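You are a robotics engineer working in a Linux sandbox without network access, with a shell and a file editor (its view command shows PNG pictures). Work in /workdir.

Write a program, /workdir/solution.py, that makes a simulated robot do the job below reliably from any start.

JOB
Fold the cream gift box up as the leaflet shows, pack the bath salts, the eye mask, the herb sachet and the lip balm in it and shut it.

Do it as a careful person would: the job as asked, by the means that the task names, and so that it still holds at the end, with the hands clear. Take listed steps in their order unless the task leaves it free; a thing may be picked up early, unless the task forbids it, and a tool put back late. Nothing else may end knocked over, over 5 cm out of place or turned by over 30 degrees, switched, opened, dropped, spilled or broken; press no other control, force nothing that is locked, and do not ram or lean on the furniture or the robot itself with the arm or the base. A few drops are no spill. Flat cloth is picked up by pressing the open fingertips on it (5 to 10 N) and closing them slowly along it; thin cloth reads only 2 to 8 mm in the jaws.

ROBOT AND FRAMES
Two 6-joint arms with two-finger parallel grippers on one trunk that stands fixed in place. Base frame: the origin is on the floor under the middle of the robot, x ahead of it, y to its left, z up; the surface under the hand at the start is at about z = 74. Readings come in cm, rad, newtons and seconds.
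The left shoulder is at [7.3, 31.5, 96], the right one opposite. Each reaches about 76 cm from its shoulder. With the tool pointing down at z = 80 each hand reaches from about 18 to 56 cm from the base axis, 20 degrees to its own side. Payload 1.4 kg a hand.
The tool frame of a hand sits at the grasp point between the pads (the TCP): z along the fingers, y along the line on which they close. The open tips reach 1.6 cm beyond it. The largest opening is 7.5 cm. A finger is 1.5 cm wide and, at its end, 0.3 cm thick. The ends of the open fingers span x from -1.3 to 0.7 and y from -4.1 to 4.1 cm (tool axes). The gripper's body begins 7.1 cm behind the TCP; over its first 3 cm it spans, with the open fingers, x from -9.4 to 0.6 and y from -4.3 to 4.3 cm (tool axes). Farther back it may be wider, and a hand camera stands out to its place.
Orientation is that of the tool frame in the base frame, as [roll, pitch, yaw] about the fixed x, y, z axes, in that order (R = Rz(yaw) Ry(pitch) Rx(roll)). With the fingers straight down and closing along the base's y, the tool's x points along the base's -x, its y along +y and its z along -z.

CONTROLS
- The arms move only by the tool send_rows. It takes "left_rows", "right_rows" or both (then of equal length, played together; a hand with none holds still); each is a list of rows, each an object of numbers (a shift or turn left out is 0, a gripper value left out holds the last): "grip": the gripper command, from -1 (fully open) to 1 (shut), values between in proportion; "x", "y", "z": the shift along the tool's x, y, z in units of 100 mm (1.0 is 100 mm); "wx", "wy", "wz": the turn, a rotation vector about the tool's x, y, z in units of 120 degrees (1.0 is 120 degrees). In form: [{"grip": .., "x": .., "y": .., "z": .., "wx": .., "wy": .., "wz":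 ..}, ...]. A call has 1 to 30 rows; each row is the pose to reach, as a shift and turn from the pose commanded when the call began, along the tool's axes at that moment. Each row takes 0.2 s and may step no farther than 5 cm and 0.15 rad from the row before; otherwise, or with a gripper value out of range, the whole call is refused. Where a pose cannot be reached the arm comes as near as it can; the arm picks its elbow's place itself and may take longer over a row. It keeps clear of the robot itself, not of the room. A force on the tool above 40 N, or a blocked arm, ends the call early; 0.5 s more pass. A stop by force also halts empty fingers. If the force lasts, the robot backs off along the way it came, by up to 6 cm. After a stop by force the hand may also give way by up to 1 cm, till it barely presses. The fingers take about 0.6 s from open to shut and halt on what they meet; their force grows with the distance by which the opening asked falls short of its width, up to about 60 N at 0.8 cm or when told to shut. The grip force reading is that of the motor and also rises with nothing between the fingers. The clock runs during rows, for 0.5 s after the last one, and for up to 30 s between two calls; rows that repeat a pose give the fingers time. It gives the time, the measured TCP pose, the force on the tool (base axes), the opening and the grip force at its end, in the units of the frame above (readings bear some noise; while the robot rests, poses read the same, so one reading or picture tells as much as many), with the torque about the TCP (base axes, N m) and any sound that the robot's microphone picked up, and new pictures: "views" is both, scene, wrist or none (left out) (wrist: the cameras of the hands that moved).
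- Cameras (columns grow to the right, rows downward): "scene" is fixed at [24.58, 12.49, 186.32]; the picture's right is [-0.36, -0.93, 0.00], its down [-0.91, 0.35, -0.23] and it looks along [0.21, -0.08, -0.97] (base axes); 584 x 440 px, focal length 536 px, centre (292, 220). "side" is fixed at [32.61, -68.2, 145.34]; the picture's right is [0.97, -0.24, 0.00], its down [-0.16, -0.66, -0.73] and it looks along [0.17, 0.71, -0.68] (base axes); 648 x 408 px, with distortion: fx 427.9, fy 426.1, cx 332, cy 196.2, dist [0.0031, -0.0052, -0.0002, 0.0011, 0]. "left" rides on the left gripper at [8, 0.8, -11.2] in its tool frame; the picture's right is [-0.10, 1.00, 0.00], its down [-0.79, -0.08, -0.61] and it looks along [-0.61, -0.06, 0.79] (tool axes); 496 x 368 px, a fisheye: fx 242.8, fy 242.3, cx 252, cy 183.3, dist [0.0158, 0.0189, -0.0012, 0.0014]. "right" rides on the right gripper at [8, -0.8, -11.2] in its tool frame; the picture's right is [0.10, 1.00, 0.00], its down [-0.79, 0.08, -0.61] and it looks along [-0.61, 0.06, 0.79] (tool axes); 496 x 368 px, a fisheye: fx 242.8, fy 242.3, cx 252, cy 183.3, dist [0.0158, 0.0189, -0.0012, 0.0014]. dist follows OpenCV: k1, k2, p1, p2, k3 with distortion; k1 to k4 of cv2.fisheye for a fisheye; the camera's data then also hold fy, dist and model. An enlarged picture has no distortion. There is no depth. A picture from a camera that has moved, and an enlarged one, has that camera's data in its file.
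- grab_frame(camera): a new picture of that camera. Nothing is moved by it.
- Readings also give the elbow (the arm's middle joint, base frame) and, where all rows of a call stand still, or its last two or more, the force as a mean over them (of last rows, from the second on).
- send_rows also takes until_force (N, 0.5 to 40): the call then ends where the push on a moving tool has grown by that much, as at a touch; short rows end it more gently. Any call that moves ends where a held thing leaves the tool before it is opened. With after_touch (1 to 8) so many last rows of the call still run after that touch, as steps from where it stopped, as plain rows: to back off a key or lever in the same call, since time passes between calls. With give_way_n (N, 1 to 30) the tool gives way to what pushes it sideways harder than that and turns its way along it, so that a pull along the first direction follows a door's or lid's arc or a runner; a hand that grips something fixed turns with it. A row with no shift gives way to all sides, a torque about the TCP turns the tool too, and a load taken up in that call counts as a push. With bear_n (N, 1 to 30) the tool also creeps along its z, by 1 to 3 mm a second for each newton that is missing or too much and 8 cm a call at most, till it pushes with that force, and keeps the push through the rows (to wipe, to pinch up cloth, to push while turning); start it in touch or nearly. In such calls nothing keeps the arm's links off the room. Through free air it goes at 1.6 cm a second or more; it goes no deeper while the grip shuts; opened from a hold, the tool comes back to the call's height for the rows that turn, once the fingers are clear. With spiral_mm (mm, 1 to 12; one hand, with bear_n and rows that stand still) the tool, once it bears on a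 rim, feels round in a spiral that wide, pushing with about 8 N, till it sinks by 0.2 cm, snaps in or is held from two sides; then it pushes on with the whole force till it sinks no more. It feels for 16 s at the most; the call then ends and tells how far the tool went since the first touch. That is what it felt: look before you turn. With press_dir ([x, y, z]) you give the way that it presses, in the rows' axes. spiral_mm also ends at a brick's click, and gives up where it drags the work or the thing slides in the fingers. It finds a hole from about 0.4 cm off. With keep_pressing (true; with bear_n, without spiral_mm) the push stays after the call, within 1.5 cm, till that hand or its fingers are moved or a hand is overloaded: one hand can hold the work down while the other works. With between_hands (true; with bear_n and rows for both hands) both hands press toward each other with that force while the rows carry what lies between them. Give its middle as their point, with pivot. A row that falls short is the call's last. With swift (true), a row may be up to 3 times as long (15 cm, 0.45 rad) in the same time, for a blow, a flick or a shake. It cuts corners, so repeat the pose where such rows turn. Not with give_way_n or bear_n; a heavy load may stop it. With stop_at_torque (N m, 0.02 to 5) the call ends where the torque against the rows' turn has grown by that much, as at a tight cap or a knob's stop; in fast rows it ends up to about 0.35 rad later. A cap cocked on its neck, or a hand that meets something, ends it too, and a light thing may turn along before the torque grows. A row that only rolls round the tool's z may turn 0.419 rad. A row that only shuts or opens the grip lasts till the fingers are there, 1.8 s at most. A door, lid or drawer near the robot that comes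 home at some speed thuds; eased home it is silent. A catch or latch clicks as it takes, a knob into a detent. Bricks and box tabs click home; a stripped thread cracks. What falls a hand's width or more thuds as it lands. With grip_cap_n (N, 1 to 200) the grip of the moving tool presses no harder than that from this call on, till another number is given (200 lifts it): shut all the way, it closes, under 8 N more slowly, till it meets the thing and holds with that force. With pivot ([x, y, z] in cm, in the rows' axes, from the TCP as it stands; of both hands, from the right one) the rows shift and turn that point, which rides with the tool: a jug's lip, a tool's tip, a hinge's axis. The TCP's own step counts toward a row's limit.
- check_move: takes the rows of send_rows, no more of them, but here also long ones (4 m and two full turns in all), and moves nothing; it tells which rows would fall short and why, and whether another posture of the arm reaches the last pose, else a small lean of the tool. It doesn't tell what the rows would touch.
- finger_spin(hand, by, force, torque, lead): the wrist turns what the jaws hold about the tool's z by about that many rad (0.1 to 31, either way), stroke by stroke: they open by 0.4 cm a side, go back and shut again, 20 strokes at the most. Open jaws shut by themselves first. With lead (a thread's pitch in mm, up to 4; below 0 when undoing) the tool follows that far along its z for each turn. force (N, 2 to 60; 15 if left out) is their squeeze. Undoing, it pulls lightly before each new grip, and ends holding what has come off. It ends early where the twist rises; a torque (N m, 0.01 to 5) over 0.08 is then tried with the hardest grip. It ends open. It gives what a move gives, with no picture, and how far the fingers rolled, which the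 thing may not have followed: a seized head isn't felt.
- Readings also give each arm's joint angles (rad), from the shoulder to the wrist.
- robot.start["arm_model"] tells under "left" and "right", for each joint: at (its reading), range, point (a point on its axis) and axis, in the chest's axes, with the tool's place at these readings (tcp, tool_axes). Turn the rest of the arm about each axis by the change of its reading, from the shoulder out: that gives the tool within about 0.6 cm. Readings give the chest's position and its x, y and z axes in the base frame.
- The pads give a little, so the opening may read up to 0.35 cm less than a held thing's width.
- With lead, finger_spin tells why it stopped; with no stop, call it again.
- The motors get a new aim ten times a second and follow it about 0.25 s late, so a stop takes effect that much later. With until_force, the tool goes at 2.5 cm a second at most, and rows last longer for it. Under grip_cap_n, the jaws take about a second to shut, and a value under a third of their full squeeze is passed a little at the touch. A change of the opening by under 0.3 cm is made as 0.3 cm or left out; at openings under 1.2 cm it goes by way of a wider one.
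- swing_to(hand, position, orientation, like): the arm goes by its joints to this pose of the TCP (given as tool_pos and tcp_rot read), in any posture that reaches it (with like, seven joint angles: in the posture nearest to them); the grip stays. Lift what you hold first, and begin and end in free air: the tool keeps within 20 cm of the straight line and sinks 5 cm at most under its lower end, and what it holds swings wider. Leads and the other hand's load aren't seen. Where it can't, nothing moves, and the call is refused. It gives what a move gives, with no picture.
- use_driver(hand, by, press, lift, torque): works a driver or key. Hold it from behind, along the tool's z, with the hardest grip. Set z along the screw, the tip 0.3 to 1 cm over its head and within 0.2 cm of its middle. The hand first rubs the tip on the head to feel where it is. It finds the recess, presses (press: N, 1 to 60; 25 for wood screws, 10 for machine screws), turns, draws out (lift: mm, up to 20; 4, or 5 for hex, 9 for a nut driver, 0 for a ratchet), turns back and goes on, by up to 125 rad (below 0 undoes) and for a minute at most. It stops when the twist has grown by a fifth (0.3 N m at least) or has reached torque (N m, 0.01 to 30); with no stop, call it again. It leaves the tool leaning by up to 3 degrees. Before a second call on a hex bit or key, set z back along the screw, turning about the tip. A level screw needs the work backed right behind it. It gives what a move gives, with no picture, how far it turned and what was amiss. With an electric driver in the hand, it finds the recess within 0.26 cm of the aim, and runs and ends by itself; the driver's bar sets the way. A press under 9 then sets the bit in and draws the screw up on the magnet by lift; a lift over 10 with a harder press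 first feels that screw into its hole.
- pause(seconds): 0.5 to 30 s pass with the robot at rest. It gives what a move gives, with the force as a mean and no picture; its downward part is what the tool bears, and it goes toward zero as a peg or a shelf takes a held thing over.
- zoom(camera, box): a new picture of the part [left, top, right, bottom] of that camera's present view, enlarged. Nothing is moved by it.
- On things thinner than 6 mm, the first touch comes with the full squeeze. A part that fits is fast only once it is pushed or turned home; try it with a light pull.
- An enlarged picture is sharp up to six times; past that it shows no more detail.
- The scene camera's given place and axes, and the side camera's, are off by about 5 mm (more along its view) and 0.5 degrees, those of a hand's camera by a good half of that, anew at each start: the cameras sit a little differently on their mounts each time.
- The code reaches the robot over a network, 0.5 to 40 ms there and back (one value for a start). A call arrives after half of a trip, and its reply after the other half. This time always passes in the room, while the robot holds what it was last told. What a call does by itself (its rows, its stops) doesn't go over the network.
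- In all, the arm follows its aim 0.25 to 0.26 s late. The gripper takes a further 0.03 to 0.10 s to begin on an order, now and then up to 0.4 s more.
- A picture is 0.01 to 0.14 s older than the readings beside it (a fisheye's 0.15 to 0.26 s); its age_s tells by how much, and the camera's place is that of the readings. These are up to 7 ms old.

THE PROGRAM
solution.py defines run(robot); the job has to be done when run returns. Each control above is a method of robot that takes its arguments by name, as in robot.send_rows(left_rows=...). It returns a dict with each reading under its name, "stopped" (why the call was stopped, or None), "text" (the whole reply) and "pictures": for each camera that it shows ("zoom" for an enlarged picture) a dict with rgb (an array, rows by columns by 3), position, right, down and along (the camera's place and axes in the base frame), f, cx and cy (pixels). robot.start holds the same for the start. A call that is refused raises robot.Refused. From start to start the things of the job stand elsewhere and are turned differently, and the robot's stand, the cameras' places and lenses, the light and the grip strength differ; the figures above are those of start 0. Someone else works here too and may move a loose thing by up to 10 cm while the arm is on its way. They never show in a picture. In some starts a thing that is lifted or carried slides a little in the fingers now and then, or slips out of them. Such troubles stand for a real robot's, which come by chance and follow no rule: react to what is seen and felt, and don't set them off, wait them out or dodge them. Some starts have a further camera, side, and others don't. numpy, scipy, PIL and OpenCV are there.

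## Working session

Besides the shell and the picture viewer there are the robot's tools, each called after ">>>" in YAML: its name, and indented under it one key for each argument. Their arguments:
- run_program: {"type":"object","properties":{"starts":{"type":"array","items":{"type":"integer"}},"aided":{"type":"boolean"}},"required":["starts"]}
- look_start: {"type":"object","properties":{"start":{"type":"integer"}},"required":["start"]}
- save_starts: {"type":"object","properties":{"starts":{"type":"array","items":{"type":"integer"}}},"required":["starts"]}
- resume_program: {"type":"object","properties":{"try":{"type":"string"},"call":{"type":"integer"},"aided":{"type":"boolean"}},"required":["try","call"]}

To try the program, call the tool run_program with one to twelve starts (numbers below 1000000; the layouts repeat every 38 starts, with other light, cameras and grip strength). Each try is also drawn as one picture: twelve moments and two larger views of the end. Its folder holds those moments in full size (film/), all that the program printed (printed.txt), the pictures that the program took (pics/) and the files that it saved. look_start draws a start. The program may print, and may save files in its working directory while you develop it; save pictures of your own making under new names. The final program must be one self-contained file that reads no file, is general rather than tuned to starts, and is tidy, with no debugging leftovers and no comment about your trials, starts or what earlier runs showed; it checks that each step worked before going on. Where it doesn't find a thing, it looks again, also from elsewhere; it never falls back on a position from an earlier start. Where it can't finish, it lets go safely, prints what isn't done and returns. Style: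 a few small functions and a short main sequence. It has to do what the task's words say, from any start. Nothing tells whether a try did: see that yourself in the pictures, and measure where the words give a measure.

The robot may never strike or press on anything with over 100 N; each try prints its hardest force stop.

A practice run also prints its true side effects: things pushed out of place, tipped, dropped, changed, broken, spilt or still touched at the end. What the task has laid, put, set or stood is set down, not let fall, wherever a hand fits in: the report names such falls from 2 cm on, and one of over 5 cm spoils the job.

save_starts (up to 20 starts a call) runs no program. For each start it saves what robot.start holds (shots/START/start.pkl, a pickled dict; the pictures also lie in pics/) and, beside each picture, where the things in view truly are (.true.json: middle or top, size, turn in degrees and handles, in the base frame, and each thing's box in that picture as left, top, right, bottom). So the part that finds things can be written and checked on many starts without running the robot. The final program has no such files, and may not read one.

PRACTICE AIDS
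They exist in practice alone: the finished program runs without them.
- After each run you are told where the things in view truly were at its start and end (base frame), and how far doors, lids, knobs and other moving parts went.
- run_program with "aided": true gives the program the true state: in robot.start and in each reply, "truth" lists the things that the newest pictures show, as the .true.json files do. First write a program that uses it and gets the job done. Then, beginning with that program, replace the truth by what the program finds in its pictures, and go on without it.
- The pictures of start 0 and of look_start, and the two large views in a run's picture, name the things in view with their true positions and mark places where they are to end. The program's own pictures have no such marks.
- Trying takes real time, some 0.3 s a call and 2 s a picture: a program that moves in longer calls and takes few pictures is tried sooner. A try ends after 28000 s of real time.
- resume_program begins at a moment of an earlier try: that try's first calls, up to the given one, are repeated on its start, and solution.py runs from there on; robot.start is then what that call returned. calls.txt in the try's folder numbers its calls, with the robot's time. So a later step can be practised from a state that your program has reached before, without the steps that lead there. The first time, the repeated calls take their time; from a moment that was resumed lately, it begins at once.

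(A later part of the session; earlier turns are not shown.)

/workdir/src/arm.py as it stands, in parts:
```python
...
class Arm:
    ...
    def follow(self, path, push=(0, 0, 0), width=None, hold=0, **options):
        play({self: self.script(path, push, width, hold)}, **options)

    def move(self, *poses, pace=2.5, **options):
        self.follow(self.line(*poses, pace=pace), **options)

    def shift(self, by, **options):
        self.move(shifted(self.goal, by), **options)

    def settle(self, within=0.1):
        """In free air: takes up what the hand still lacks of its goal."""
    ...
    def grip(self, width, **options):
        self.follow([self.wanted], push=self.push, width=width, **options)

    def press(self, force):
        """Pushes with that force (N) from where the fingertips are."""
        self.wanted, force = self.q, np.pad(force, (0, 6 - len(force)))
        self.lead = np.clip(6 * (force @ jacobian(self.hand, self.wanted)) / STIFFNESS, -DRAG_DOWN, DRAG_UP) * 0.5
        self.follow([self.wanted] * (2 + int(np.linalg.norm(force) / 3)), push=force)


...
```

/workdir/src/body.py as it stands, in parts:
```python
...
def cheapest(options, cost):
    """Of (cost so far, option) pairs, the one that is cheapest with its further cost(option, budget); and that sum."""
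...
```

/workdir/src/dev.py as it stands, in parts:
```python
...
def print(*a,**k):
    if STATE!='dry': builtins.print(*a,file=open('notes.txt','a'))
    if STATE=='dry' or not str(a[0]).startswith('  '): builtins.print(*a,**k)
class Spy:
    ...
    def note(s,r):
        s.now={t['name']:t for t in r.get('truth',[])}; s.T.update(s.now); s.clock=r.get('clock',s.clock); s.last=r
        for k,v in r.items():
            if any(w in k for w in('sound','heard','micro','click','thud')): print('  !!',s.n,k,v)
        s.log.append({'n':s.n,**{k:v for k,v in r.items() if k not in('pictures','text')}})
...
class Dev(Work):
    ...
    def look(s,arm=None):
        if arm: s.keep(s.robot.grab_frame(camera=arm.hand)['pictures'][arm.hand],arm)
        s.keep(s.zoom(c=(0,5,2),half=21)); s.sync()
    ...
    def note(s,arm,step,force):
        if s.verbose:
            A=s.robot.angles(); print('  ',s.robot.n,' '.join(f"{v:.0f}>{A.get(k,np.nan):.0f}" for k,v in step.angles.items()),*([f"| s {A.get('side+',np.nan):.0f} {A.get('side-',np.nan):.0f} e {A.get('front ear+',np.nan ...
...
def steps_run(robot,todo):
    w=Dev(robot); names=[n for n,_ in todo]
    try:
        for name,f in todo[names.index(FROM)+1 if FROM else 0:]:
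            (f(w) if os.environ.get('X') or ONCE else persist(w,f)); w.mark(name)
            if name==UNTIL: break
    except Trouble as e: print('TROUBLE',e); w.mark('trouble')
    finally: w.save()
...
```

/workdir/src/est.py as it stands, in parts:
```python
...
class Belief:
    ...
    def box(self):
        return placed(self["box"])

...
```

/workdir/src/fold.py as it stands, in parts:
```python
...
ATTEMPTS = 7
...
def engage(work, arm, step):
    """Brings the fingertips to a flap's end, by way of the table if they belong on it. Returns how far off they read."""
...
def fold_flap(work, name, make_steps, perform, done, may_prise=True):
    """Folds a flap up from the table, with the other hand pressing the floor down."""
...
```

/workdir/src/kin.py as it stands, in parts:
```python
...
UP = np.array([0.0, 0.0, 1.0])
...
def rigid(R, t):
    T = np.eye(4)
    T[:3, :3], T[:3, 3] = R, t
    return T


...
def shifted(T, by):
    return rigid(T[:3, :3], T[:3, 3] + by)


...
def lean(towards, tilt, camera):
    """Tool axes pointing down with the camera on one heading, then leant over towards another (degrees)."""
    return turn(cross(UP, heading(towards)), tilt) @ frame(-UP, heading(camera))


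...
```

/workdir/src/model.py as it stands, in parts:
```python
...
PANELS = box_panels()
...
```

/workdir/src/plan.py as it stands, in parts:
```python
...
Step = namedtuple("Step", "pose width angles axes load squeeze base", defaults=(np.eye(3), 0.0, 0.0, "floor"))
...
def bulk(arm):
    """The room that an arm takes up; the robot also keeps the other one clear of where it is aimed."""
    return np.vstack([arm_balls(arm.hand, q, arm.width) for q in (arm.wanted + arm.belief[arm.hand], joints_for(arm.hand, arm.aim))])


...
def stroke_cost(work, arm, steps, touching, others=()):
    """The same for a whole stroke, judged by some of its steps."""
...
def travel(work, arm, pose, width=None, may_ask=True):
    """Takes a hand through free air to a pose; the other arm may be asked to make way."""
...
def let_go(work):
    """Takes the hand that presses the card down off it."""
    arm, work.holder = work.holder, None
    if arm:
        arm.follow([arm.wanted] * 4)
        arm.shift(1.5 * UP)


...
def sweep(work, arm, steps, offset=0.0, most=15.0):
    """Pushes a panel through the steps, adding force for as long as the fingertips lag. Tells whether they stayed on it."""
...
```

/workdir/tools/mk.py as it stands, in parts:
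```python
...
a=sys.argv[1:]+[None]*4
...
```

```bash
cd /workdir && cat src/arm.py src/model.py src/body.py src/m1.py
```

```text
# ---------------------------------------------------------------- moving the soft arms

STIFFNESS = np.array([80.0, 80.0, 80.0, 20.0, 10.0, 10.0]) * 100      # N cm for a radian
FLEX = 0.08                                                           # unread give, as a share of the read one
DRAG_UP = np.array([5.0, 13.0, 12.0, 10.0, 9.0, 7.0]) / 1000          # how far a moving joint trails its aim
DRAG_DOWN = np.array([5.0, 20.0, 12.0, 12.0, 9.0, 7.0]) / 1000
OPEN = 7.5


class Trouble(Exception):
    pass


class Arm:
    """Moves a hand through true poses, allowing for its joints' offsets, friction and softness."""

    def __init__(self, robot, hand, belief):
        self.robot, self.hand, self.belief = robot, hand, belief
        self.read(robot.start)
        self.rest(self.read_pose)

    def read(self, reply):
        R = Rotation.from_euler("xyz", reply[self.hand + "_tcp_rot"]).as_matrix()
        self.read_pose = rigid(R, reply[self.hand + "_tool_pos"] + TIP * R[:, 2])
        self.width, self.force = reply[self.hand + "_width"], np.array(reply[self.hand + "_force"])

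    def rest(self, aim):
        """Starts afresh from where the hand is."""
        self.aim, self.lead, self.push = aim, np.zeros(6), np.zeros(6)
        self.wanted = self.q

    def relax(self):
        """After a call that ended early the robot's aim isn't known; this sets it to where the hand is."""
        self.rest(self.read_pose)
        R = self.aim[:3, :3]
        with suppress(self.robot.Refused):
            self.read(self.robot.swing_to(hand=self.hand, position=(self.aim[:3, 3] - TIP * R[:, 2]).tolist(),
                                          orientation=Rotation.from_matrix(R).as_euler("xyz").tolist()))

    @property
    def q(self):
        q = joints_for(self.hand, self.read_pose)
        return q - FLEX * (joints_for(self.hand, self.aim) - q - self.lead)

    def true_pose(self, q):
        return forward(self.hand, q + self.belief[self.hand])[0]

    @property
    def pose(self):
        return self.true_pose(self.q)

    @property
    def goal(self):
        return self.true_pose(self.wanted)

    @property
    def lack(self):
        return self.goal[:3, 3] - self.pose[:3, 3]

    def joints(self, pose):
        return joints_for(self.hand, pose) - self.belief[self.hand]

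    def force_for(self, shift):
        """The push (N) that would shift the free fingertips that far."""
        J = jacobian(self.hand, self.wanted)[:3]
        return np.linalg.solve(J * ((1 + FLEX) / STIFFNESS) @ J.T, shift)

    def line(self, *poses, pace=2.5):
        """Joint readings along straight lines through the poses, pace cm a row."""
        path, start = [], self.goal
        for pose in poses:
            far, angle = apart(start, pose)
            n = int(max(far / pace, angle / min(0.11, 0.07 * pace))) + 1
            path += [self.joints(between(start, pose, k / n)) for k in range(1, n + 1)]
            start = pose
        return path

    def script(self, path, push=(0, 0, 0), width=None, hold=0):
        """Aims and openings that play a path while the push on the fingertips (N) goes over to the one given."""
        if np.any((path < JOINT_LOW - 0.03) | (path > JOINT_HIGH + 0.03)):
            raise Trouble(f"the {self.hand} arm can't reach that far")
        aims, pushes = [self.aim], np.linspace(self.push, np.pad(push, (0, 6 - len(push))), len(path) + 1)[1:]
        for q, force in zip(path, pushes):
            self.lead = np.clip(self.lead + 6 * (q - self.wanted), np.minimum(self.lead, -DRAG_DOWN),
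                                np.maximum(self.lead, DRAG_UP))
            self.wanted, self.push = q, force
            q = q + self.lead + force @ jacobian(self.hand, q) * (1 + FLEX) / STIFFNESS
            last, aim = aims[-1], forward(self.hand, np.clip(q, JOINT_LOW + 0.01, JOINT_HIGH - 0.01))[0]
            far, angle = apart(last, aim)
            n = int(max(far / 4.6, angle / 0.145)) + 1
            aims += [between(last, aim, k / n) for k in range(1, n + 1)]
        widths = [None] * len(aims) if width is None else np.linspace(*np.resize(width, 2), len(aims))
        steps = list(zip(aims, widths))[1:]
        return steps + steps[-1:] * hold

    def row(self, aim, width):
        to_tcp = rigid(np.eye(3), -TIP * UP)
        step = inverse(self.aim @ to_tcp) @ aim @ to_tcp
        numbers = [*step[:3, 3] / 10, *np.degrees(rotvec(step[:3, :3])) / 120]
        row = dict(zip(("x", "y", "z", "wx", "wy", "wz"), map(float, numbers)))
        return row if width is None else {**row, "grip": float(1 - 2 * width / OPEN)}

    def follow(self, path, push=(0, 0, 0), width=None, hold=0, **options):
        play({self: self.script(path, push, width, hold)}, **options)

    def move(self, *poses, pace=2.5, **options):
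        self.follow(self.line(*poses, pace=pace), **options)

    def shift(self, by, **options):
        self.move(shifted(self.goal, by), **options)

    def settle(self, within=0.1):
        """In free air: takes up what the hand still lacks of its goal."""
        for _ in range(3):
            if np.linalg.norm(self.lack) < within:
                break
            goal, self.wanted = self.wanted, self.q
            self.lead = np.clip(joints_for(self.hand, self.aim) - self.wanted, -2 * DRAG_DOWN, 2 * DRAG_UP)
            self.follow([goal])

    def grip(self, width, **options):
        self.follow([self.wanted], push=self.push, width=width, **options)

    def press(self, force):
        """Pushes with that force (N) from where the fingertips are."""
        self.wanted, force = self.q, np.pad(force, (0, 6 - len(force)))
        self.lead = np.clip(6 * (force @ jacobian(self.hand, self.wanted)) / STIFFNESS, -DRAG_DOWN, DRAG_UP) * 0.5
        self.follow([self.wanted] * (2 + int(np.linalg.norm(force) / 3)), push=force)


def play(scripts, **options):
    """Sends each arm its script, all at once."""
    count = max(map(len, scripts.values()))
    for first in range(0, count, 30):
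        parts = {arm: (steps + steps[-1:] * count)[first:min(first + 30, count)] for arm, steps in scripts.items()}
        rows = {arm.hand + "_rows": [arm.row(*step) for step in steps] for arm, steps in parts.items()}
        reply = next(iter(scripts)).robot.send_rows(**rows, **options)
        short = next((why for key, why in reply.items() if "out of reach" in key), None)
        for arm, steps in parts.items():
            arm.read(reply)
            arm.aim = steps[-1][0]
            if reply["stopped"] or short:
                arm.relax()
        if reply["stopped"] or short:
            raise Trouble(f"a move was stopped: {reply['stopped'] or short}")


# ---------------------------------------------------------------- the box
# Box frame (cm): origin under the middle of the floor, x to its right side, y to the lid, z up.

TABLE = 74.0
CARD = 0.3


def mirrored(half):
    return half + [(-x, y) for x, y in reversed(half)]


def box_panels():
    """name: (parent, a point of the crease, the way out from the crease, outline in the flat blank)"""
    panels = {
        "floor": (None, (0, 0), (0, 0), mirrored([(8.65, -7.91), (8.65, 7.91)])),
        "front": ("floor", (0, -7.91), (0, -1), mirrored([(8.62, -7.91), (8.77, -8.4), (8.77, -12.81)])),
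        "top": ("front", (0, -12.81), (0, -1), mirrored([(8.33, -12.81), (8.33, -13.5)])),
        "inner": ("top", (0, -13.5), (0, -1), mirrored([(8.32, -13.5), (8.03, -18.08), (6.5, -18.08), (6.2, -18.38),
                                                       (3.22, -18.38), (2.95, -18.08)])),
        "back": ("floor", (0, 7.91), (0, 1), mirrored([(8.6, 7.91), (8.6, 12.81)])),
        "lid": ("back", (0, 12.81), (0, 1), mirrored([(8.22, 12.81), (8.22, 27.6)])),
        "flap": ("lid", (0, 27.6), (0, 1), mirrored([(7.68, 27.6), (6.5, 31.62)])),
    }
    for s, tag in ((1, "+"), (-1, "-")):
        for name, parent, at, out, outline in (
            ("side", "floor", (8.65, 0), (1, 0), [(8.65, -7.57), (13.5, -7.57), (13.5, 7.57), (8.65, 7.57)]),
            ("front ear", "side" + tag, (0, -7.57), (0, -1),
             [(8.95, -7.57), (8.95, -13.45), (12.28, -13.45), (13.3, -11.43), (13.3, -7.57)]),
            ("back ear", "side" + tag, (0, 7.57), (0, 1),
             [(8.95, 7.57), (13.28, 7.57), (13.28, 11.2), (12.26, 13.17), (8.95, 13.17)]),
            ("wing", "lid", (8.2, 0), (1, 0), [(8.2, 13.44), (8.95, 13.6), (9.75, 14.12), (10.6, 15.05), (11.4, 16.25),
                                               (12.22, 17.88), (12.22, 25.25), (8.2, 26.86)]),
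        ):
            panels[name + tag] = (parent, (s * at[0], at[1]), (s * out[0], out[1]), [(s * x, y) for x, y in outline])
    return panels


PANELS = box_panels()
SLOTS = [[(s * 2.9, -7.45), (s * 6.55, -7.45), (s * 6.55, -6.96), (s * 2.9, -6.96)] for s in (1, -1)]


def folded(angles):
    """For each panel, the map from the flat blank to the box frame at these crease angles (degrees)."""
    maps = {"floor": np.eye(4)}
    for name, (parent, at, out, _) in PANELS.items():
        if parent:
            R = rotation(np.radians(angles.get(name, 0.0)) * np.array([out[1], -out[0], 0]))
            pivot = np.array([*at, CARD / 2])
            maps[name] = maps[parent] @ rigid(R, pivot - R @ pivot)
    return maps


# ---------------------------------------------------------------- keeping clear; bulk is told as balls: x, y, z, radius

def beads(a, b, count):
    return np.linspace(a, b, count).tolist()


FINGER = np.array(beads([0.2, 0.3, -1.6, 0.4], [-1.6, 0.3, -1.6, 0.4], 3)
                  + beads([0.0, 0.5, -3.0, 0.6], [-2.8, 0.5, -3.0, 0.6], 3)
                  + beads([-0.3, 0.9, -4.8, 0.9], [-4.2, 0.9, -4.8, 0.9], 4)
                  + beads([-0.6, 1.2, -7.0, 1.3], [-8.2, 1.2, -7.2, 1.3], 5))
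PALM = np.array([[x, y, -9.8, 1.9] for x in (-1.2, -4.4, -7.6) for y in (-2.7, 0, 2.7)]
                + beads([-4.4, 0, -13.0, 3.5], [-4.4, 0, -16.0, 3.5], 2)
                + beads([0.5, 0, -13.0, 1.2], [5.5, 0, -13.2, 1.2], 3) + [[8.6, 0, -13.6, 2.2]])
UNFIT = 12.0
LINKS = 9           # how many of an arm's balls lie between its wrist and shoulder
TRUNK_FRONT, TRUNK_TOP = 15.8, 86.0
PANEL_GAPS = np.array([cv2.distanceTransform(1 - mask, cv2.DIST_L2, 5) / 10 for mask in PANEL_MASKS])


def hand_balls(pose, width):
    finger = FINGER + [0, width / 2, 0, 0]
    balls = np.vstack([finger, finger * [1, -1, 1, 1], PALM])
    return np.column_stack([carry(pose, balls[:, :3]), balls[:, 3]])


def arm_balls(hand, q, width):
    """The fingers first, then the rest of the hand, then the links."""
    pose, (_, shoulder, elbow, fore, wrist, _), axes = forward(hand, q)
    links = [[*wrist, 4.0], [*(wrist + 5.0 * SIDE[hand] * axes[4]), 4.6], *beads([*fore, 4.8], [*(elbow + 3 * UP), 6.4], 6),
             *beads([*elbow, 5.0], [*shoulder, 5.0], 5)[1:-1]]
    return np.vstack([hand_balls(pose, width), links])


def gap_between(a, b):
    return (cdist(a[:, :3], b[:, :3]) - a[:, 3:] - b[:, 3]).min(initial=np.inf)


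def gaps_to_ledge(balls, facing, front, top):
    """For the table or the trunk, whose front faces along x (1) or against it (-1)."""
    return np.hypot(np.maximum(facing * (balls[:, 0] - front), 0), np.maximum(balls[:, 2] - top, 0)) - balls[:, 3]


def gaps_to_panels(balls, poses):
    local = (balls[:, :3] - poses[:, None, :3, 3]) @ poses[:, :3, :3]
    cell = np.clip((local[..., :2] + 35) * 10, 0, 699).astype(int)
    beside = PANEL_GAPS[np.arange(len(poses))[:, None] % len(PANELS), cell[..., 1], cell[..., 0]] + np.maximum(local[..., 1] - 35, 0)
    return np.hypot(beside, np.maximum(np.abs(local[..., 2] - CARD / 2) - CARD / 2, 0)) - balls[:, 3]


def penalty(gap, least, enough):
    """Nothing with room enough, 1 at the least gap, and soon more than UNFIT below that."""
    short = max(0.0, (enough - gap) / (enough - least))
    return short ** 2 + 100 * max(0.0, short - 1)


def cheapest(options, cost):
    """Of (cost so far, option) pairs, the one that is cheapest with its further cost(option, budget); and that sum."""
    best, lowest = None, np.inf
    for so_far, option in sorted(options, key=lambda pair: pair[0]):
        if so_far >= lowest:
            break
        total = so_far + cost(option, lowest - so_far)
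        if total < lowest:
            best, lowest = option, total
    return best, lowest
SIDES=('side+','side-')
TODO=([('begin',Dev.begin)]+[('side-',lambda w:fold_flap(w,'side-',side_steps,raise_side,lambda a:a['side-']>72)),('side+',fold_sides)]
      +[(n.replace(' ',''),lambda w,n=n:fold_ear(w,n)) for n in('back ear+','back ear-','front ear-','front ear+')]
      +[('again',lambda w:[fold_ear(w,n) for n in('front ear+','front ear-')]),('tipfront',lambda w:tip_floor(w,'front',SIDES)),('up',lambda w:fold_flap(w,'front',front_steps,raise_front,lambda a:a['front']>38,False)),('crease',crease_front),('front',lambda w:fold_flap(w,'front',roll_steps,roll_over,lambda a:a['front']+a['top']+a['inner']>255,False)),('tipback',lambda w:tip_floor(w,'back',SIDES)),
        ('back',lambda w:fold_flap(w,'back',lid_steps,raise_back,lambda a:a['back']>40,False))]
      +[(n,lambda w,n=n:fold_wing(w,n)) for n in('wing+','wing-')]+[('flap',fold_tuck)])
GOAL=(42,-14,165)
def run(robot): steps_run(robot,TODO)
ONCE=True; ATTEMPTS=2
```

```bash
cd /workdir && cat src/dev.py src/place.py; cat tools/mk.py; cat tools/sub.py
```

```text
import pickle, base64, time, os
ONCE=False
np.set_printoptions(precision=2,suppress=True,linewidth=170)
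SHORT={'right side':'side+','left side':'side-','right front ear':'front ear+','left front ear':'front ear-','right back ear':'back ear+','left back ear':'back ear-','front wall':'front','wall top':'top','inner wall':'inner','back wall':'back','lid':'lid','right lid wing':'wing+','left lid wing':'wing-','lid flap':'flap'}
import builtins
def print(*a,**k):
    if STATE!='dry': builtins.print(*a,file=open('notes.txt','a'))
    if STATE=='dry' or not str(a[0]).startswith('  '): builtins.print(*a,**k)
class Spy:
    def __init__(s,robot): s.r=robot; s.start=robot.start; s.T={}; s.n=0; s.log=[]; s.Refused=robot.Refused; s.clock=0; s.note(robot.start)
    def note(s,r):
        s.now={t['name']:t for t in r.get('truth',[])}; s.T.update(s.now); s.clock=r.get('clock',s.clock); s.last=r
        for k,v in r.items():
            if any(w in k for w in('sound','heard','micro','click','thud')): print('  !!',s.n,k,v)
        s.log.append({'n':s.n,**{k:v for k,v in r.items() if k not in('pictures','text')}})
    def __getattr__(s,name):
        def f(**kw):
            r=getattr(s.r,name)(**kw); s.n+=1; s.note(r); return r
        return f
    def angles(s,T=None): return {SHORT[n[15:]]:t['now'] for n,t in (T or s.now).items() if 'now' in t and n[15:] in SHORT}
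def brief(d): return ' '.join(f"{k.replace(' ear','E').replace('front','f').replace('back','b').replace('side','s')}={v:.0f}" for k,v in d.items() if abs(v)>.5)
def true_edge(start):
    t=next(t for t in start['truth'] if t['name']=='cream gift box'); return EDGES[min(EDGES,key=lambda k:np.hypot(k[0]-t['centre'][0],k[1]-t['centre'][1]))]
class Dev(Work):
    verbose=True; dry=False
    def __init__(s,robot):
        Work.__init__(s,Spy(robot)); s.views=[]; s.marks={}; s.t0=time.time()
        s.cams={k:{a:b for a,b in v.items() if a!='rgb'}|{'shape':v['rgb'].shape} for k,v in robot.start.get('pictures',{}).items()}
        if STATE and STATE!='dry':
            d=pickle.loads(base64.b64decode(STATE)); s.belief.x,s.belief.P,s.things,s.cams,s.robot.n,s.robot.T=d['x'],d['P'],d['things'],d['cams'],d['n'],d['T']
            for a,v in zip(s.arms,d['arms']): a.__dict__.update(v)
            s.__dict__.update(d.get('more',{})); s.holder=next((a for a in s.arms if a.hand==d['holder']),None)
    def mark(s,name):
        s.marks[name]=dict(holder=s.holder and s.holder.hand,x=s.belief.x.copy(),P=s.belief.P.copy(),things=s.things,cams=s.cams,n=s.robot.n,T=dict(s.robot.T),arms=[{k:v for k,v in a.__dict__.items() if k not in('robot','belief')} for a in s.arms],
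            more={k:v for k,v in s.__dict__.items() if k in('edge','gifts','board','leaflet','packed')})
        t=s.robot.T.get('cream gift box',{})
        print(f'== {name} call {s.robot.n} t={s.robot.clock:.0f} real {time.time()-s.t0:.0f} box',t.get('centre'),t.get('yaw'),t.get('tilt'),brief(s.robot.angles(s.robot.T)))
    def save(s): pickle.dump(dict(log=s.robot.log,marks=s.marks,views=s.views,joints=JOINTS),open('log.pkl','wb'))
    def zoom(s,cam='scene',c=(0,3,2),half=15):
        pic=s.cams[cam]; P=carry(s.belief.box,c)
        u=pixels(pic,carry(inverse(camera_pose(pic)),P)); k=half*pic['f']/np.linalg.norm(P-pic['position']); H,W=pic['shape'][:2]
        return s.robot.zoom(camera=cam,box=[int(v) for v in (max(0,u[0]-k*W/H),max(0,u[1]-k),min(W,u[0]+k*W/H),min(H,u[1]+k))])['pictures']['zoom']
    def sync(s):
        t=s.robot.T['cream gift box']; y=np.radians(t['yaw']); y+=2*np.pi*round((s.belief['box'][3]-y)/2/np.pi)
        s.belief.assume('box',[*t['centre'][:2],74,y],[.05,.05,.02,.007])
        for k,v in s.robot.angles(s.robot.T).items(): s.belief.assume(k,v,.3)
    def keep(s,pic,arm=None):
        s.views.append(dict(pic=pic,hand=arm and arm.hand,x=s.belief.x.copy(),P=s.belief.P.copy(),n=s.robot.n,T=dict(s.robot.T),arms=[{k:v for k,v in a.__dict__.items() if k not in('robot','belief')} for a in s.arms]))
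    def look(s,arm=None):
        if arm: s.keep(s.robot.grab_frame(camera=arm.hand)['pictures'][arm.hand],arm)
        s.keep(s.zoom(c=(0,5,2),half=21)); s.sync()
    def aim(s,arm):
        if s.dry: return 1
        p=arm.pose; v=s.view(arm); s.keep(v.pic,arm); s.sync(); share=fit_box(v); print(f'  aim {share:.2f}',s.belief.box[:3,:3].T@(arm.pose-p)[:3,3]); return share
    def local(s,a): return carry(inverse(s.belief.box),a.pose[:3,3])
    def note(s,arm,step,force):
        if s.verbose:
            A=s.robot.angles(); print('  ',s.robot.n,' '.join(f"{v:.0f}>{A.get(k,np.nan):.0f}" for k,v in step.angles.items()),*([f"| s {A.get('side+',np.nan):.0f} {A.get('side-',np.nan):.0f} e {A.get('front ear+',np.nan):.0f} {A.get('front ear-',np.nan):.0f} w {arm.width}"] if 'inner' in step.angles else []),s.local(arm),'lack',s.belief.box[:3,:3].T@arm.lack,'F',force.round(1))
    def calibrate(s,a):
        sg=SIDE[a.hand]
        for k,(v,R) in enumerate((((0,0,14),lean(sg*140,15,sg*160)),((-4,-sg*2,7),lean(sg*120,35,sg*120)),((5,-sg*2,7),lean(sg*70,20,sg*70)))):
            T=rigid(R,carry(s.belief.box,v))
            if joint_margin(a.hand,T)<.08: print('skip',k); continue
            travel(s,a,T,7.5 if k==0 else 0); a.follow([a.wanted],hold=2)
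            view=s.view(a); s.keep(view.pic,a); fit_fingertips(view); fit_box(view)
        print(a.hand,(s.belief[a.hand]*1000).round(0),s.belief[a.hand+' camera'][:3]); park(s,a)
    def true_board(s):
        g=np.array([s.robot.T[n]['centre'] for n in('bath salts','eye mask','lip balm','herb sachet')]); a=unit((g[3]-g[0])*[1,1,0]); c=g.mean(0)*[1,1,0]
        s.things=np.array([[*(c+y*a+x*cross(UP,a)+75.2*UP),2.0] for x in(-4.5,-1.5,1.5,4.5) for y in np.arange(-13,13.1,2.6)])
    def begin(s):
        s.sync(); s.true_board(); s.edge=true_edge(s.robot.start)
        for a in s.arms: park(s,a)
        for a in s.arms: s.calibrate(a)
        s.zoom(); s.sync()
_share=share_out
def share_out(*a):
    t=time.time(); c,*p=_share(*a)
    if c<UNFIT: print(f'  plan {c:.1f} at',a[0].belief['box'][[0,1,3]]*[1,1,57.3],p[0].hand,p[1],'pin',*(['stay'] if p[2] is None else [p[2][:2,3],(-p[2][:3,2]).round(2),p[2][:3,0].round(1)]),f'{time.time()-t:.1f}s')
    return c,*p
_slide=slide
def slide(work,place):
    r=_slide(work,place); print('  slid',r,place*[1,1,1,57.3],work.belief['box']*[1,1,1,57.3]); return r
def steps_run(robot,todo):
    w=Dev(robot); names=[n for n,_ in todo]
    try:
        for name,f in todo[names.index(FROM)+1 if FROM else 0:]:
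            (f(w) if os.environ.get('X') or ONCE else persist(w,f)); w.mark(name)
            if name==UNTIL: break
    except Trouble as e: print('TROUBLE',e); w.mark('trouble')
    finally: w.save()
def explain(work,hand,q,width,others=()):
    B=arm_balls(hand,q,width); g=gaps_to_panels(B,work.panels({})); k=np.unravel_index(g.argmin(),g.shape)
    return f"margin {np.minimum(q-JOINT_LOW,JOINT_HIGH-q)} panel {list(PANELS)[k[0]]} ball {k[1]} {g.min():.1f} table {(B[:,2]-B[:,3]-TABLE).min():.1f} things {gap_between(B,work.things):.1f} trunk {gaps_to_ledge(B[:-LINKS],1,TRUNK_FRONT,TRUNK_TOP).min():.1f} other {[round(gap_between(B[:-4],o),1) for o in others]}"
_travel=travel
def travel(work,arm,pose,*a):
    try: _travel(work,arm,pose,*a)
    except Trouble as e:
        if 'clear way' in str(e):
            for T in(arm.goal,pose): print('   ',T[:3,3],explain(work,arm.hand,joints_for(arm.hand,T),arm.width,[bulk(work.other(arm))]))
        raise

_play=play; JOINTS=[]
def play(scripts,**o):
    before={a:joints_for(a.hand,a.read_pose) for a in scripts}; _play(scripts,**o)
    for a in scripts: JOINTS.append((a.robot.n,a.hand,before[a],joints_for(a.hand,a.read_pose),joints_for(a.hand,a.aim),a.wanted,a.lead,a.push,a.force))
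EDGES={(47.1, -4.6): 29.6, (46.4, -1.6): 24.6, (36.0, -15.1): 23.8, (48.0, -33.9): 28.6, (52.8, -7.5): 32.8, (42.6, -17.1): 23.8, (40.0, -19.8): 23.4, (51.0, -16.0): 29.2, (29.3, -6.5): 13.6, (49.5, -14.8): 26.4, (42.8, -19.5): 14.4, (33.0, -10.9): 18.2, (45.4, -19.2): 29.4, (43.2, -8.8): 29.6, (35.9, -18.1): 19.8, (41.4, -5.6): 14.2, (45.7, -14.6): 34.0, (38.4, -18.6): 24.2, (46.5, -20.7): 34.0, (48.1, -12.8): 27.8, (42.8, -7.9): 26.8, (43.5, -28.6): 27.2, (43.4, -2.5): 27.8, (53.4, -23.9): 33.8, (53.6, -25.0): 38.4, (38.9, -16.5): 19.0, (51.0, -20.1): 33.6, (35.2, -18.2): 19.6, (47.2, -3.9): 28.8, (35.6, -18.7): 22.2, (47.5, -8.5): 24.8, (52.5, -17.9): 29.0, (41.0, -9.7): 24.4, (45.6, -23.3): 29.0, (43.6, -20.2): 23.6, (42.0, -22.7): 23.8, (46.5, -4.2): 33.4, (34.3, -6.1): 19.6}


# ---------------------------------------------------------------- putting the box where the hands have room

EASY = 4.0          # a plan that costs less is good enough
DRAG_FORCE = 8.0


@contextmanager
def supposing(work, place):
    """Lets the box stand elsewhere, in thought."""
    index, real = work.belief.index["box"], work.belief["box"]
    work.belief.x[index] = place
    yield
    work.belief.x[index] = real


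def card_points(work):
    return place_points(np.array(list(folded(work.belief.angles).values()))[EDGE_PANEL], EDGE_POINT)[::3]


def clearance(work, points, place):
    """The least by which the card is clear of things and of the trunk, and its middle behind the table's edge."""
    points = carry(placed(place), points)
    return min(gap_between(np.pad(points, ((0, 0), (0, 1))), work.things) - 1.5, points[:, 0].min() - TRUNK_FRONT - 1.5,
               points[:, 0].mean() - work.edge - 3, place[0] - work.edge - 4)


def walls_up(work):
    return [name for name in ("side+", "side-") if work.belief.angles[name] > 60]


def free_places(work, liked):
    """Places to which the box can be slid, those near the one liked first. A flat blank keeps its turn."""
    here, points = work.belief["box"], card_points(work)
    turns = np.radians(liked[2] + np.arange(-45, 46, 15)) if walls_up(work) else here[3:]
    places = [np.array([x, y, here[2], here[3] + (yaw - here[3] + np.pi) % (2 * np.pi) - np.pi])
              for x, y, yaw in product(liked[0] + np.arange(-3, 16, 3), liked[1] + np.arange(-16, 13, 4), turns)]
    places.sort(key=lambda p: np.hypot(p[0] - liked[0], (p[1] - liked[1]) / 2) + 8 * (1 - np.cos(p[3] - np.radians(liked[2]))) ** 0.5)
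    least = min(clearance(work, points, here) - 0.3, 0)
    return (p for p in places if clearance(work, points, p) > 0
            and all(clearance(work, points, between) > least for between in np.linspace(here, p, 8)))


def holds(work):
    """Ways to take hold of the box, with their cost: jaws on a side wall, or else a finger on the floor."""
    now = work.belief.angles
    if walls_up(work):
        return [(abs(spot) / 20 + (slant / 30) ** 2, wall_hold(name, 86, spot, slant, camera))
                for name, spot, slant, camera in product(walls_up(work), (0, -3, 3), (0, -20, 20), (1, -1))]
    return [((tilt / 50) ** 2 + np.hypot(*spot) / 30, Step(rigid(lean(way, tilt, way + camera), [*spot, CARD]), 0.0, now, -np.eye(3), DRAG_FORCE))
            for spot, way, tilt, camera in product(((0, 0), (0, -5), (0, 5), (5, 0)), range(0, 360, 45), (8, 25), (0, 90, -90))]


def slide(work, place):
    """Slides the box towards a place, as far as one hand can with one hold."""
    here, gripped = work.belief["box"], bool(walls_up(work))

    def cost(option, budget):
        arm, step, part = option
        total = 0.0
        for at in np.linspace(here + part * (place - here), here, 4):
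            with supposing(work, at):
                total = max(total, stroke_cost(work, arm, [step, drawn_back(step)], PANELS)[0])
            if total > min(budget, UNFIT):
                return np.inf
        return total

    best, _ = cheapest([(so_far + 6 * (1 - part), (arm, step, part)) for so_far, step in holds(work)
                        for arm in work.arms for part in (1.0, 0.6, 0.3)], cost)
    if not best:
        raise Trouble("no hand can move the box")
    arm, step, part = best
    park(work, work.other(arm))
    travel(work, arm, work.belief.box @ drawn_back(step).pose, 3.5 * gripped)
    work.aim(arm)
    here = work.belief["box"]
    arm.move(work.belief.box @ step.pose, pace=1.0)
    push = np.zeros(3) if gripped else DRAG_FORCE * (0.5 * unit((place - here)[:3] * [1, 1, 0]) - UP)
    arm.grip(0, hold=1) if gripped else arm.press(push * UP)
    held, start = inverse(work.belief.box) @ arm.goal, arm.pose
    arm.follow([arm.wanted] * 2, push=push)
    arm.move(*[placed(at) @ held for at in np.linspace(here, here + part * (place - here), 9)[1:]], pace=1.2, push=push, hold=2)
    box = arm.pose @ inverse(start) @ work.belief.box
    turned = rotvec(box[:3, :3] @ work.belief.box[:3, :3].T)[2] * gripped
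    work.belief.assume("box", [*box[:2, 3], here[2], here[3] + turned], [1.0, 1.0, 0.05, 0.06])
    arm.grip(3.0, hold=1) if gripped else arm.follow([arm.wanted] * 3)
    arm.move(arm.goal @ rigid(np.eye(3), -4 * UP), pace=1.5)
    work.look(arm)
    return part == 1


def bring(work, place):
    let_go(work)
    for attempt in range(5):
        if slide(work, place):
            return
    raise Trouble("the box doesn't get to its place")


def with_room(work, liked, plan):
    """plan() gives a cost and what is to be done; if that is too awkward where the box stands, the box is moved first."""
    for attempt in range(4):
        cost, *found = plan()
        if cost < EASY * (1 + attempt) and cost < UNFIT:
            return found
        let_go(work)
        tried = []
        for place in islice(free_places(work, liked), 60):
            with supposing(work, place):
                tried.append((plan()[0], place))
            if tried[-1][0] < 0.75 * EASY + len(tried) / 15:
                break
        lowest, place = min(tried, key=lambda pair: pair[0], default=(np.inf, None))
        if lowest < min(cost - 1, UNFIT):
            bring(work, place)
        elif cost < UNFIT:
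            return plan()[1:]
    raise Trouble("the hands find no room for it")
"""mk.py main.py [until] [run from]"""
import sys,glob,pickle,base64,py_compile,os
mods=os.environ.get('MODS','kin model cam est arm body plan fold place').split()
a=sys.argv[1:]+[None]*4
src=''.join(open(f'/workdir/src/{m}.py').read() for m in mods)+open('/workdir/src/dev.py').read()+'\n'+open('/workdir/src/'+a[0]).read()
state=None
if a[2]:
    r=a[2].split(':'); d=sorted(glob.glob('/workdir/runs/%03d_'%int(r[0])+('start'+r[1] if r[1:] else '*')))[0]; m=pickle.load(open(d+'/log.pkl','rb'))['marks'][a[3]]
    state=base64.b64encode(pickle.dumps(m)); print(os.path.basename(d),'call',m['n'])
open('/workdir/solution.py','w').write(src+f'\nUNTIL={a[1]!r}\nFROM={a[3]!r}\nSTATE={state!r}\n'); py_compile.compile('/workdir/solution.py',doraise=True)
def sub(f,a,b,n=1):
    f='/workdir/src/'+f; s=open(f).read(); assert s.count(a)>=1 and (n==0 or s.count(a)==n),(f,a,s.count(a)); open(f,'w').write(s.replace(a,b))
def redef(f,name,text):
    """replace a top-level def/class (or append)"""
    import re
    f='/workdir/src/'+f; s=open(f).read(); m=re.search(r'^(def|class) %s\b.*?(?=^\S|\Z)'%name,s,re.S|re.M)
    new=text.strip('\n')+'\n\n\n' if text.strip() else ''
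    s=s[:m.start()]+new+s[m.end():] if m else s.rstrip('\n')+'\n\n\n'+new
    open(f,'w').write(s.rstrip('\n')+'\n')
```

```bash
cd /workdir && cat src/kin.py; tail -40 runs/060_start37/notes.txt | cut -c1-220
```

```text
from collections import namedtuple
from contextlib import contextmanager, suppress
from functools import lru_cache
from itertools import islice, product

import numpy as np
import cv2
from scipy.spatial.distance import cdist
from scipy.spatial.transform import Rotation

# ---------------------------------------------------------------- geometry
# Lengths are in cm. A hand's pose is a 4 x 4 matrix: the tool's axes, placed at the fingertips.

UP = np.array([0.0, 0.0, 1.0])


def unit(v):
    v = np.asarray(v, float)
    return v / (np.linalg.norm(v) + 1e-12)


def cross(a, b):
    return np.array([a[1] * b[2] - a[2] * b[1], a[2] * b[0] - a[0] * b[2], a[0] * b[1] - a[1] * b[0]])


def rotation(vector):
    return cv2.Rodrigues(np.asarray(vector, float))[0]


def rotvec(R):
    return Rotation.from_matrix(R).as_rotvec()


def turn(axis, degrees):
    return rotation(unit(axis) * np.radians(degrees))


def heading(degrees):
    return np.array([np.cos(np.radians(degrees)), np.sin(np.radians(degrees)), 0.0])


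def rigid(R, t):
    T = np.eye(4)
    T[:3, :3], T[:3, 3] = R, t
    return T


def placed(place):
    """The pose of something that stands at x, y, z and is turned about the upright."""
    return rigid(rotation(place[3] * UP), place[:3])


def nudge(six):
    return rigid(rotation(six[3:]), six[:3])


def inverse(T):
    return rigid(T[:3, :3].T, -T[:3, :3].T @ T[:3, 3])


def carry(T, points):
    return np.asarray(points, float) @ T[:3, :3].T + T[:3, 3]


def shifted(T, by):
    return rigid(T[:3, :3], T[:3, 3] + by)


def between(A, B, part):
    R = A[:3, :3] @ rotation(part * rotvec(A[:3, :3].T @ B[:3, :3]))
    return rigid(R, A[:3, 3] + part * (B[:3, 3] - A[:3, 3]))


def apart(A, B):
    """Distance (cm) and angle (rad) between two poses."""
    return np.linalg.norm(B[:3, 3] - A[:3, 3]), np.linalg.norm(rotvec(A[:3, :3].T @ B[:3, :3]))


def frame(z, x):
    """Tool axes with the fingers along z and the hand camera towards x."""
    z = unit(z)
    x = unit(np.asarray(x, float) - z * np.dot(x, z))
    return np.column_stack([x, cross(z, x), z])


def lean(towards, tilt, camera):
    """Tool axes pointing down with the camera on one heading, then leant over towards another (degrees)."""
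    return turn(cross(UP, heading(towards)), tilt) @ frame(-UP, heading(camera))


# ---------------------------------------------------------------- the arms

SIDE = {"left": 1.0, "right": -1.0}
TIP = 1.6
ARM_BASE = np.array([6.0, -30.0, 96.0])
JOINT_LOW = np.array([-2.583, -1.536, 0.35, -1.536, 0.035, -2.059])
JOINT_HIGH = np.array([3.019, 2.059, 3.054, 1.536, 3.107, 2.059])


def forward(hand, q):
    """The hand's pose at these joint angles, and a point and the axis of each joint. The left arm is a mirror image."""
    mirror = np.array([1.0, -SIDE[hand], 1.0])
    out, n = heading(np.degrees(q[0])), heading(np.degrees(q[0]) + 90)

    def along(pitch):
        return np.sin(pitch) * out + np.cos(pitch) * UP

    shoulder = ARM_BASE + 2.0 * out
    elbow = shoulder + 26.4 * along(q[1])
    fore = elbow + 24.5 * along(q[1] + q[2]) - 6.0 * along(q[1] + q[2] + np.pi / 2)
    u = along(q[1] + q[2] + q[3])
    wrist = fore + 7.4 * u
    z, x0 = np.cos(q[4]) * n + np.sin(q[4]) * u, cross(n, u)
    x = np.cos(q[5]) * x0 + np.sin(q[5]) * cross(z, x0)
    pose = rigid(frame(z * mirror, x * mirror), (wrist + (16.63 + TIP) * z + 4.4 * x) * mirror)
    points = np.array([ARM_BASE, shoulder, elbow, fore, wrist, wrist]) * mirror
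    return pose, points, np.array([UP, n, n, n, x0, z]) * mirror * mirror[1]


def joints_for(hand, pose):
    """Joint angles for a pose; where it is too far away, the elbow's angle falls below its range."""
    mirror = np.array([1.0, -SIDE[hand], 1.0])
    x, z = pose[:3, 0] * mirror, pose[:3, 2] * mirror
    wrist = pose[:3, 3] * mirror - (16.63 + TIP) * z - 4.4 * x - ARM_BASE
    q1 = np.arctan2(wrist[1], wrist[0])
    out, n = heading(np.degrees(q1)), heading(np.degrees(q1) + 90)
    pitch = np.arctan2(z @ out, z[2])
    u = np.sin(pitch) * out + np.cos(pitch) * UP
    r, h = (wrist - 7.4 * u) @ out - 2.0, wrist[2] - 7.4 * u[2]
    a, b = 26.4, np.hypot(24.5, 6.0)
    c = (r * r + h * h - a * a - b * b) / (2 * a * b)
    bend = np.arccos(np.clip(c, -1, 1))
    q2 = np.arctan2(r, h) - np.arctan2(b * np.sin(bend), a + b * np.cos(bend))
    q3 = bend + np.arctan2(6.0, 24.5) - max(0.0, c - 1)
    q4 = (pitch - q2 - q3 + np.pi) % (2 * np.pi) - np.pi
    x0 = cross(n, u)
    return np.array([q1, q2, q3, q4, np.arccos(np.clip(z @ n, -1, 1)), np.arctan2(cross(x0, x) @ z, x0 @ x)])


def joint_margin(hand, pose):
    """How far (rad) a pose lies inside the joints' ranges; negative where it can't be reached."""
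    q = joints_for(hand, pose)
    return float(np.minimum(q - JOINT_LOW, JOINT_HIGH - q).min())


def jacobian(hand, q):
    """Shift (cm) and turn of the fingertips for a radian of each joint."""
    pose, points, axes = forward(hand, q)
    return np.vstack([np.cross(axes, pose[:3, 3] - points).T, axes.T])


def wrench(force, arm=(0, 0, 0)):
    """A force that acts this far from the middle of the fingertips, and its moment."""
    return np.concatenate([force, cross(arm, force)])
   355 89>91 25>4 116>101 | s 83 84 e 100 101 w 2.77 [-0.08 -6.23  5.39] lack [ 0.08 -0.94 -1.81] F [ 1.  -4.6 15.6]
   356 89>91 25>4 116>102 | s 83 84 e 99 101 w 2.77 [-0.09 -6.25  5.34] lack [ 0.09 -0.92 -1.76] F [ 1.  -4.8 16.1]
   357 89>91 34>5 117>103 | s 84 84 e 99 100 w 2.74 [-0.08 -6.3   5.3 ] lack [ 0.08 -0.94 -2.13] F [ 1.1 -4.9 16.5]
   358 89>91 34>5 117>104 | s 84 85 e 98 100 w 2.7 [-0.08 -6.31  5.26] lack [ 0.08 -0.92 -2.09] F [ 1.1 -4.9 16.9]
   359 90>90 42>22 118>126 | s 86 86 e 90 90 w 2.26 [-0.12 -6.62  3.33] lack [ 0.12 -0.73 -0.56] F [ 1.1 -5.  17.1]
   360 90>90 51>29 119>125 | s 86 86 e 90 90 w 2.04 [-0.09 -6.73  2.99] lack [ 0.09 -0.78 -0.58] F [ 1.  -4.4 16.1]
   361 90>90 60>40 120>124 | s 87 87 e 90 90 w 1.78 [-0.1  -6.86  2.15] lack [ 0.1  -0.87 -0.03] F [ 0.9 -3.9 15.3]
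   362 90>91 60>53 120>123 | s 87 87 e 90 90 w 1.11 [-0.08 -7.22  1.46] lack [ 0.08 -0.52  0.66] F [0. 0. 0.]
   363 90>90 60>59 120>121 | s 88 88 e 90 90 w 0.89 [-0.02 -7.37  0.82] lack [-0.06  0.16  0.64] F [ 0.6 -0.7 10.3]
   364 90>90 60>60 120>120 | s 88 88 e 90 90 w 0.89 [-0.02 -7.26  0.89] lack [ 0.   -0.12 -0.07] F [ 1.  -0.2 18.6]
   365 90>90 60>60 120>120 | s 88 88 e 90 90 w 0.89 [ 0.07 -7.41  0.81] lack [-0.09  0.15  0.07] F [ 0.7 -0.3 23.8]
   367 90>89 60>49 120>109 | s 88 88 e 90 90 w 3.0 [-0.26 -6.91  0.85] lack [ 0.24 -0.34  0.03] F [0. 0. 0.]
  plan -0.1 at [ 36.   -13.3  204.02] left (0, 1, 12) pin stay 0.1s
  aim 0.58 [-0.01 -0.08 -0.12]
   375 52>52 32>32 72>72 | s 82 80 e 87 84 w 4.25 [ -0.01 -12.42   5.07] lack [0.01 0.15 0.07] F [-0.5  1.1 -0.1]
   377 59>61 32>34 74>73 | s 82 80 e 87 91 w 4.25 [  0.05 -10.67   5.32] lack [-0.05  0.14 -0.16] F [-0.  -0.7  0.2]
   378 67>70 32>34 76>73 | s 82 80 e 87 102 w 4.25 [-0.   -9.78  5.41] lack [ 0.   -0.04 -0.32] F [-0.  -0.7  0.5]
   379 74>74 33>34 77>72 | s 82 82 e 87 107 w 4.25 [-0.12 -8.84  5.42] lack [ 0.12 -0.29 -0.49] F [-0.  -0.7  0.7]
   380 81>77 33>34 79>72 | s 82 83 e 90 110 w 4.25 [-0.11 -8.14  5.29] lack [ 0.11 -0.32 -0.61] F [-0.  -0.7  1. ]
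   381 88>80 34>34 80>72 | s 82 85 e 91 114 w 4.25 [-0.13 -7.37  5.17] lack [ 0.13 -0.49 -0.81] F [-0.  -0.7  1.2]
   382 88>89 31>34 92>73 | s 84 91 e 98 126 w 3.66 [-0.22 -6.27  4.79] lack [ 0.22 -1.3  -0.67] F [-0.  -0.1  5.8]
   383 89>90 28>27 104>80 | s 83 92 e 92 127 w 3.44 [-0.12 -6.12  4.81] lack [ 0.12 -1.23 -0.96] F [ 0.2 -1.2  8.4]
   384 89>90 28>27 104>80 | s 83 92 e 92 126 w 3.44 [-0.11 -6.11  4.83] lack [ 0.11 -1.24 -0.97] F [ 0.5 -2.3 10.5]
   385 89>90 25>26 116>81 | s 83 92 e 92 126 w 3.4 [-0.09 -6.09  4.89] lack [ 0.09 -1.08 -1.31] F [ 0.7 -3.1 12.8]
   386 89>91 25>26 116>81 | s 83 92 e 92 126 w 3.4 [-0.08 -6.07  4.91] lack [ 0.08 -1.1  -1.33] F [ 0.8 -3.6 14. ]
   387 89>91 34>26 117>81 | s 83 92 e 96 126 w 3.37 [-0.08 -6.06  4.98] lack [ 0.08 -1.18 -1.81] F [ 0.9 -4.1 14.9]
   388 89>91 34>26 117>81 | s 83 92 e 97 126 w 3.37 [-0.11 -6.05  4.99] lack [ 0.11 -1.18 -1.82] F [ 1.  -4.3 15.7]
   389 90>91 42>26 118>81 | s 83 92 e 97 125 w 3.37 [-0.08 -6.06  5.03] lack [ 0.08 -1.29 -2.26] F [ 1.1 -4.5 16.2]
   390 90>91 42>26 118>81 | s 83 92 e 97 125 w 3.37 [-0.11 -6.06  5.03] lack [ 0.11 -1.29 -2.26] F [ 1.1 -4.6 16.7]
   391 90>91 51>26 119>82 | s 83 92 e 96 124 w 3.33 [-0.1  -6.08  5.07] lack [ 0.1  -1.44 -2.65] F [ 1.1 -4.6 17. ]
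   392 90>91 51>26 119>82 | s 83 92 e 96 123 w 3.29 [-0.1  -6.07  5.08] lack [ 0.1  -1.44 -2.66] F [ 1.1 -4.6 17.3]
   393 90>91 60>25 120>83 | s 83 92 e 96 123 w 3.29 [-0.11 -6.09  5.12] lack [ 0.11 -1.64 -3.  ] F [ 1.2 -4.5 17.5]
   394 90>91 60>25 120>84 | s 83 92 e 96 122 w 3.29 [-0.08 -6.08  5.12] lack [ 0.08 -1.65 -3.01] F [ 1.2 -4.4 17.7]
   395 90>91 60>24 120>87 | s 83 92 e 95 118 w 3.26 [-0.1  -6.12  5.04] lack [ 0.1  -1.61 -2.92] F [0. 0. 0.]
   396 90>91 60>24 120>87 | s 83 92 e 95 117 w 3.26 [-0.1  -6.14  4.93] lack [-0.    0.01  0.1 ] F [ 0.4  1.1 11.4]
   397 90>91 60>24 120>88 | s 83 92 e 93 116 w 3.22 [-0.02 -6.12  4.96] lack [-0.07 -0.02 -0.03] F [ 0.1  0.1 19.1]
   398 90>91 60>25 120>88 | s 83 92 e 94 115 w 3.22 [ 0.   -6.26  4.81] lack [-0.03  0.15  0.16] F [ 1.6  0.7 24.9]
   400 90>91 60>25 120>88 | s 83 92 e 93 114 w 3.18 [-0.21 -6.28  4.78] lack [0.19 0.16 0.19] F [0. 0. 0.]
TROUBLE the front doesn't stay up
== trouble call 403 t=691 real 136 box [36.0, -13.3, 74.1] -156.0 0 s+=82 fE+=87 f=52 bE+=83 top=30 inner=72 s-=80 fE-=84 wing+=1 bE-=81
```

```bash
cd /workdir && cat > src/e44.py <<'EOF'
exec_m1=None
def ridge_steps(spot, way, tilt):
    R = lean(90 + way, tilt, 270 + way)
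    return Step(rigid(R, np.array([spot, -7.4, 5.5]) + R @ [0.9, 0, 0.5]), 0.0, dict(front=90, top=60, inner=120), -np.eye(3), 18.0)

def roll_over(work, arm, steps):
    offset = engage(work, arm, steps[0])
    arm.follow([arm.wanted], grip_cap_n=13)
    sweep(work, arm, steps[1:], offset)
    arm.press(-4*UP)
    arm.grip(0, hold=3, grip_cap_n=5)
    work.note(arm, steps[-1], np.zeros(3))

def roll1(work):
    with suppress(Trouble):
        fold_flap(work,'front',roll_steps,roll_over,lambda a:a['front']+a['top']+a['inner']>255,False)

def ridge(work):
    other=work.holder; arm=work.other(other)
    let_go(work)
    best,cost=cheapest([((way/60)**2+((tilt-30)/30)**2,(spot,way,tilt)) for spot,way,tilt in product((-7,-5,5,7),(0,-25,25,-50,50),(30,20,38))],
        lambda o,_: stroke_cost(work,other,[ridge_steps(*o)],PANELS,[bulk(arm)])[0])
    print('ridge',best,cost)
    step=ridge_steps(*best); pose=work.belief.box@step.pose
    travel(work,other,shifted(pose,1.2*UP),0)
    other.settle(0.2)
    other.move(pose,pace=0.5)
    work.note(other,step,other.force)
    for force in (6,12,16,20,24):
        other.press(-force*UP) if force==6 else other.follow([other.wanted]*3,push=-force*UP)
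        work.note(other,step,other.force); print('   w',arm.width)
    print(work.robot.last['text'])
    other.follow([other.wanted]*4)
    other.shift(2*UP)
    work.note(other,step,other.force)
    arm.follow([arm.wanted] * 4)
    arm.grip(3.0, grip_cap_n=200, hold=1)
    work.note(arm, step, np.zeros(3))
    arm.shift(9 * UP, width=(3.0, 6.8))
    work.look()
TODO=[('crease',None),('roll',roll1),('ridge',ridge)]
def run(robot): steps_run(robot,TODO)
ONCE=True; ATTEMPTS=1
EOF
python3 tools/mk.py e44.py ridge 58 crease
```

```text
058_start37 call 328
```

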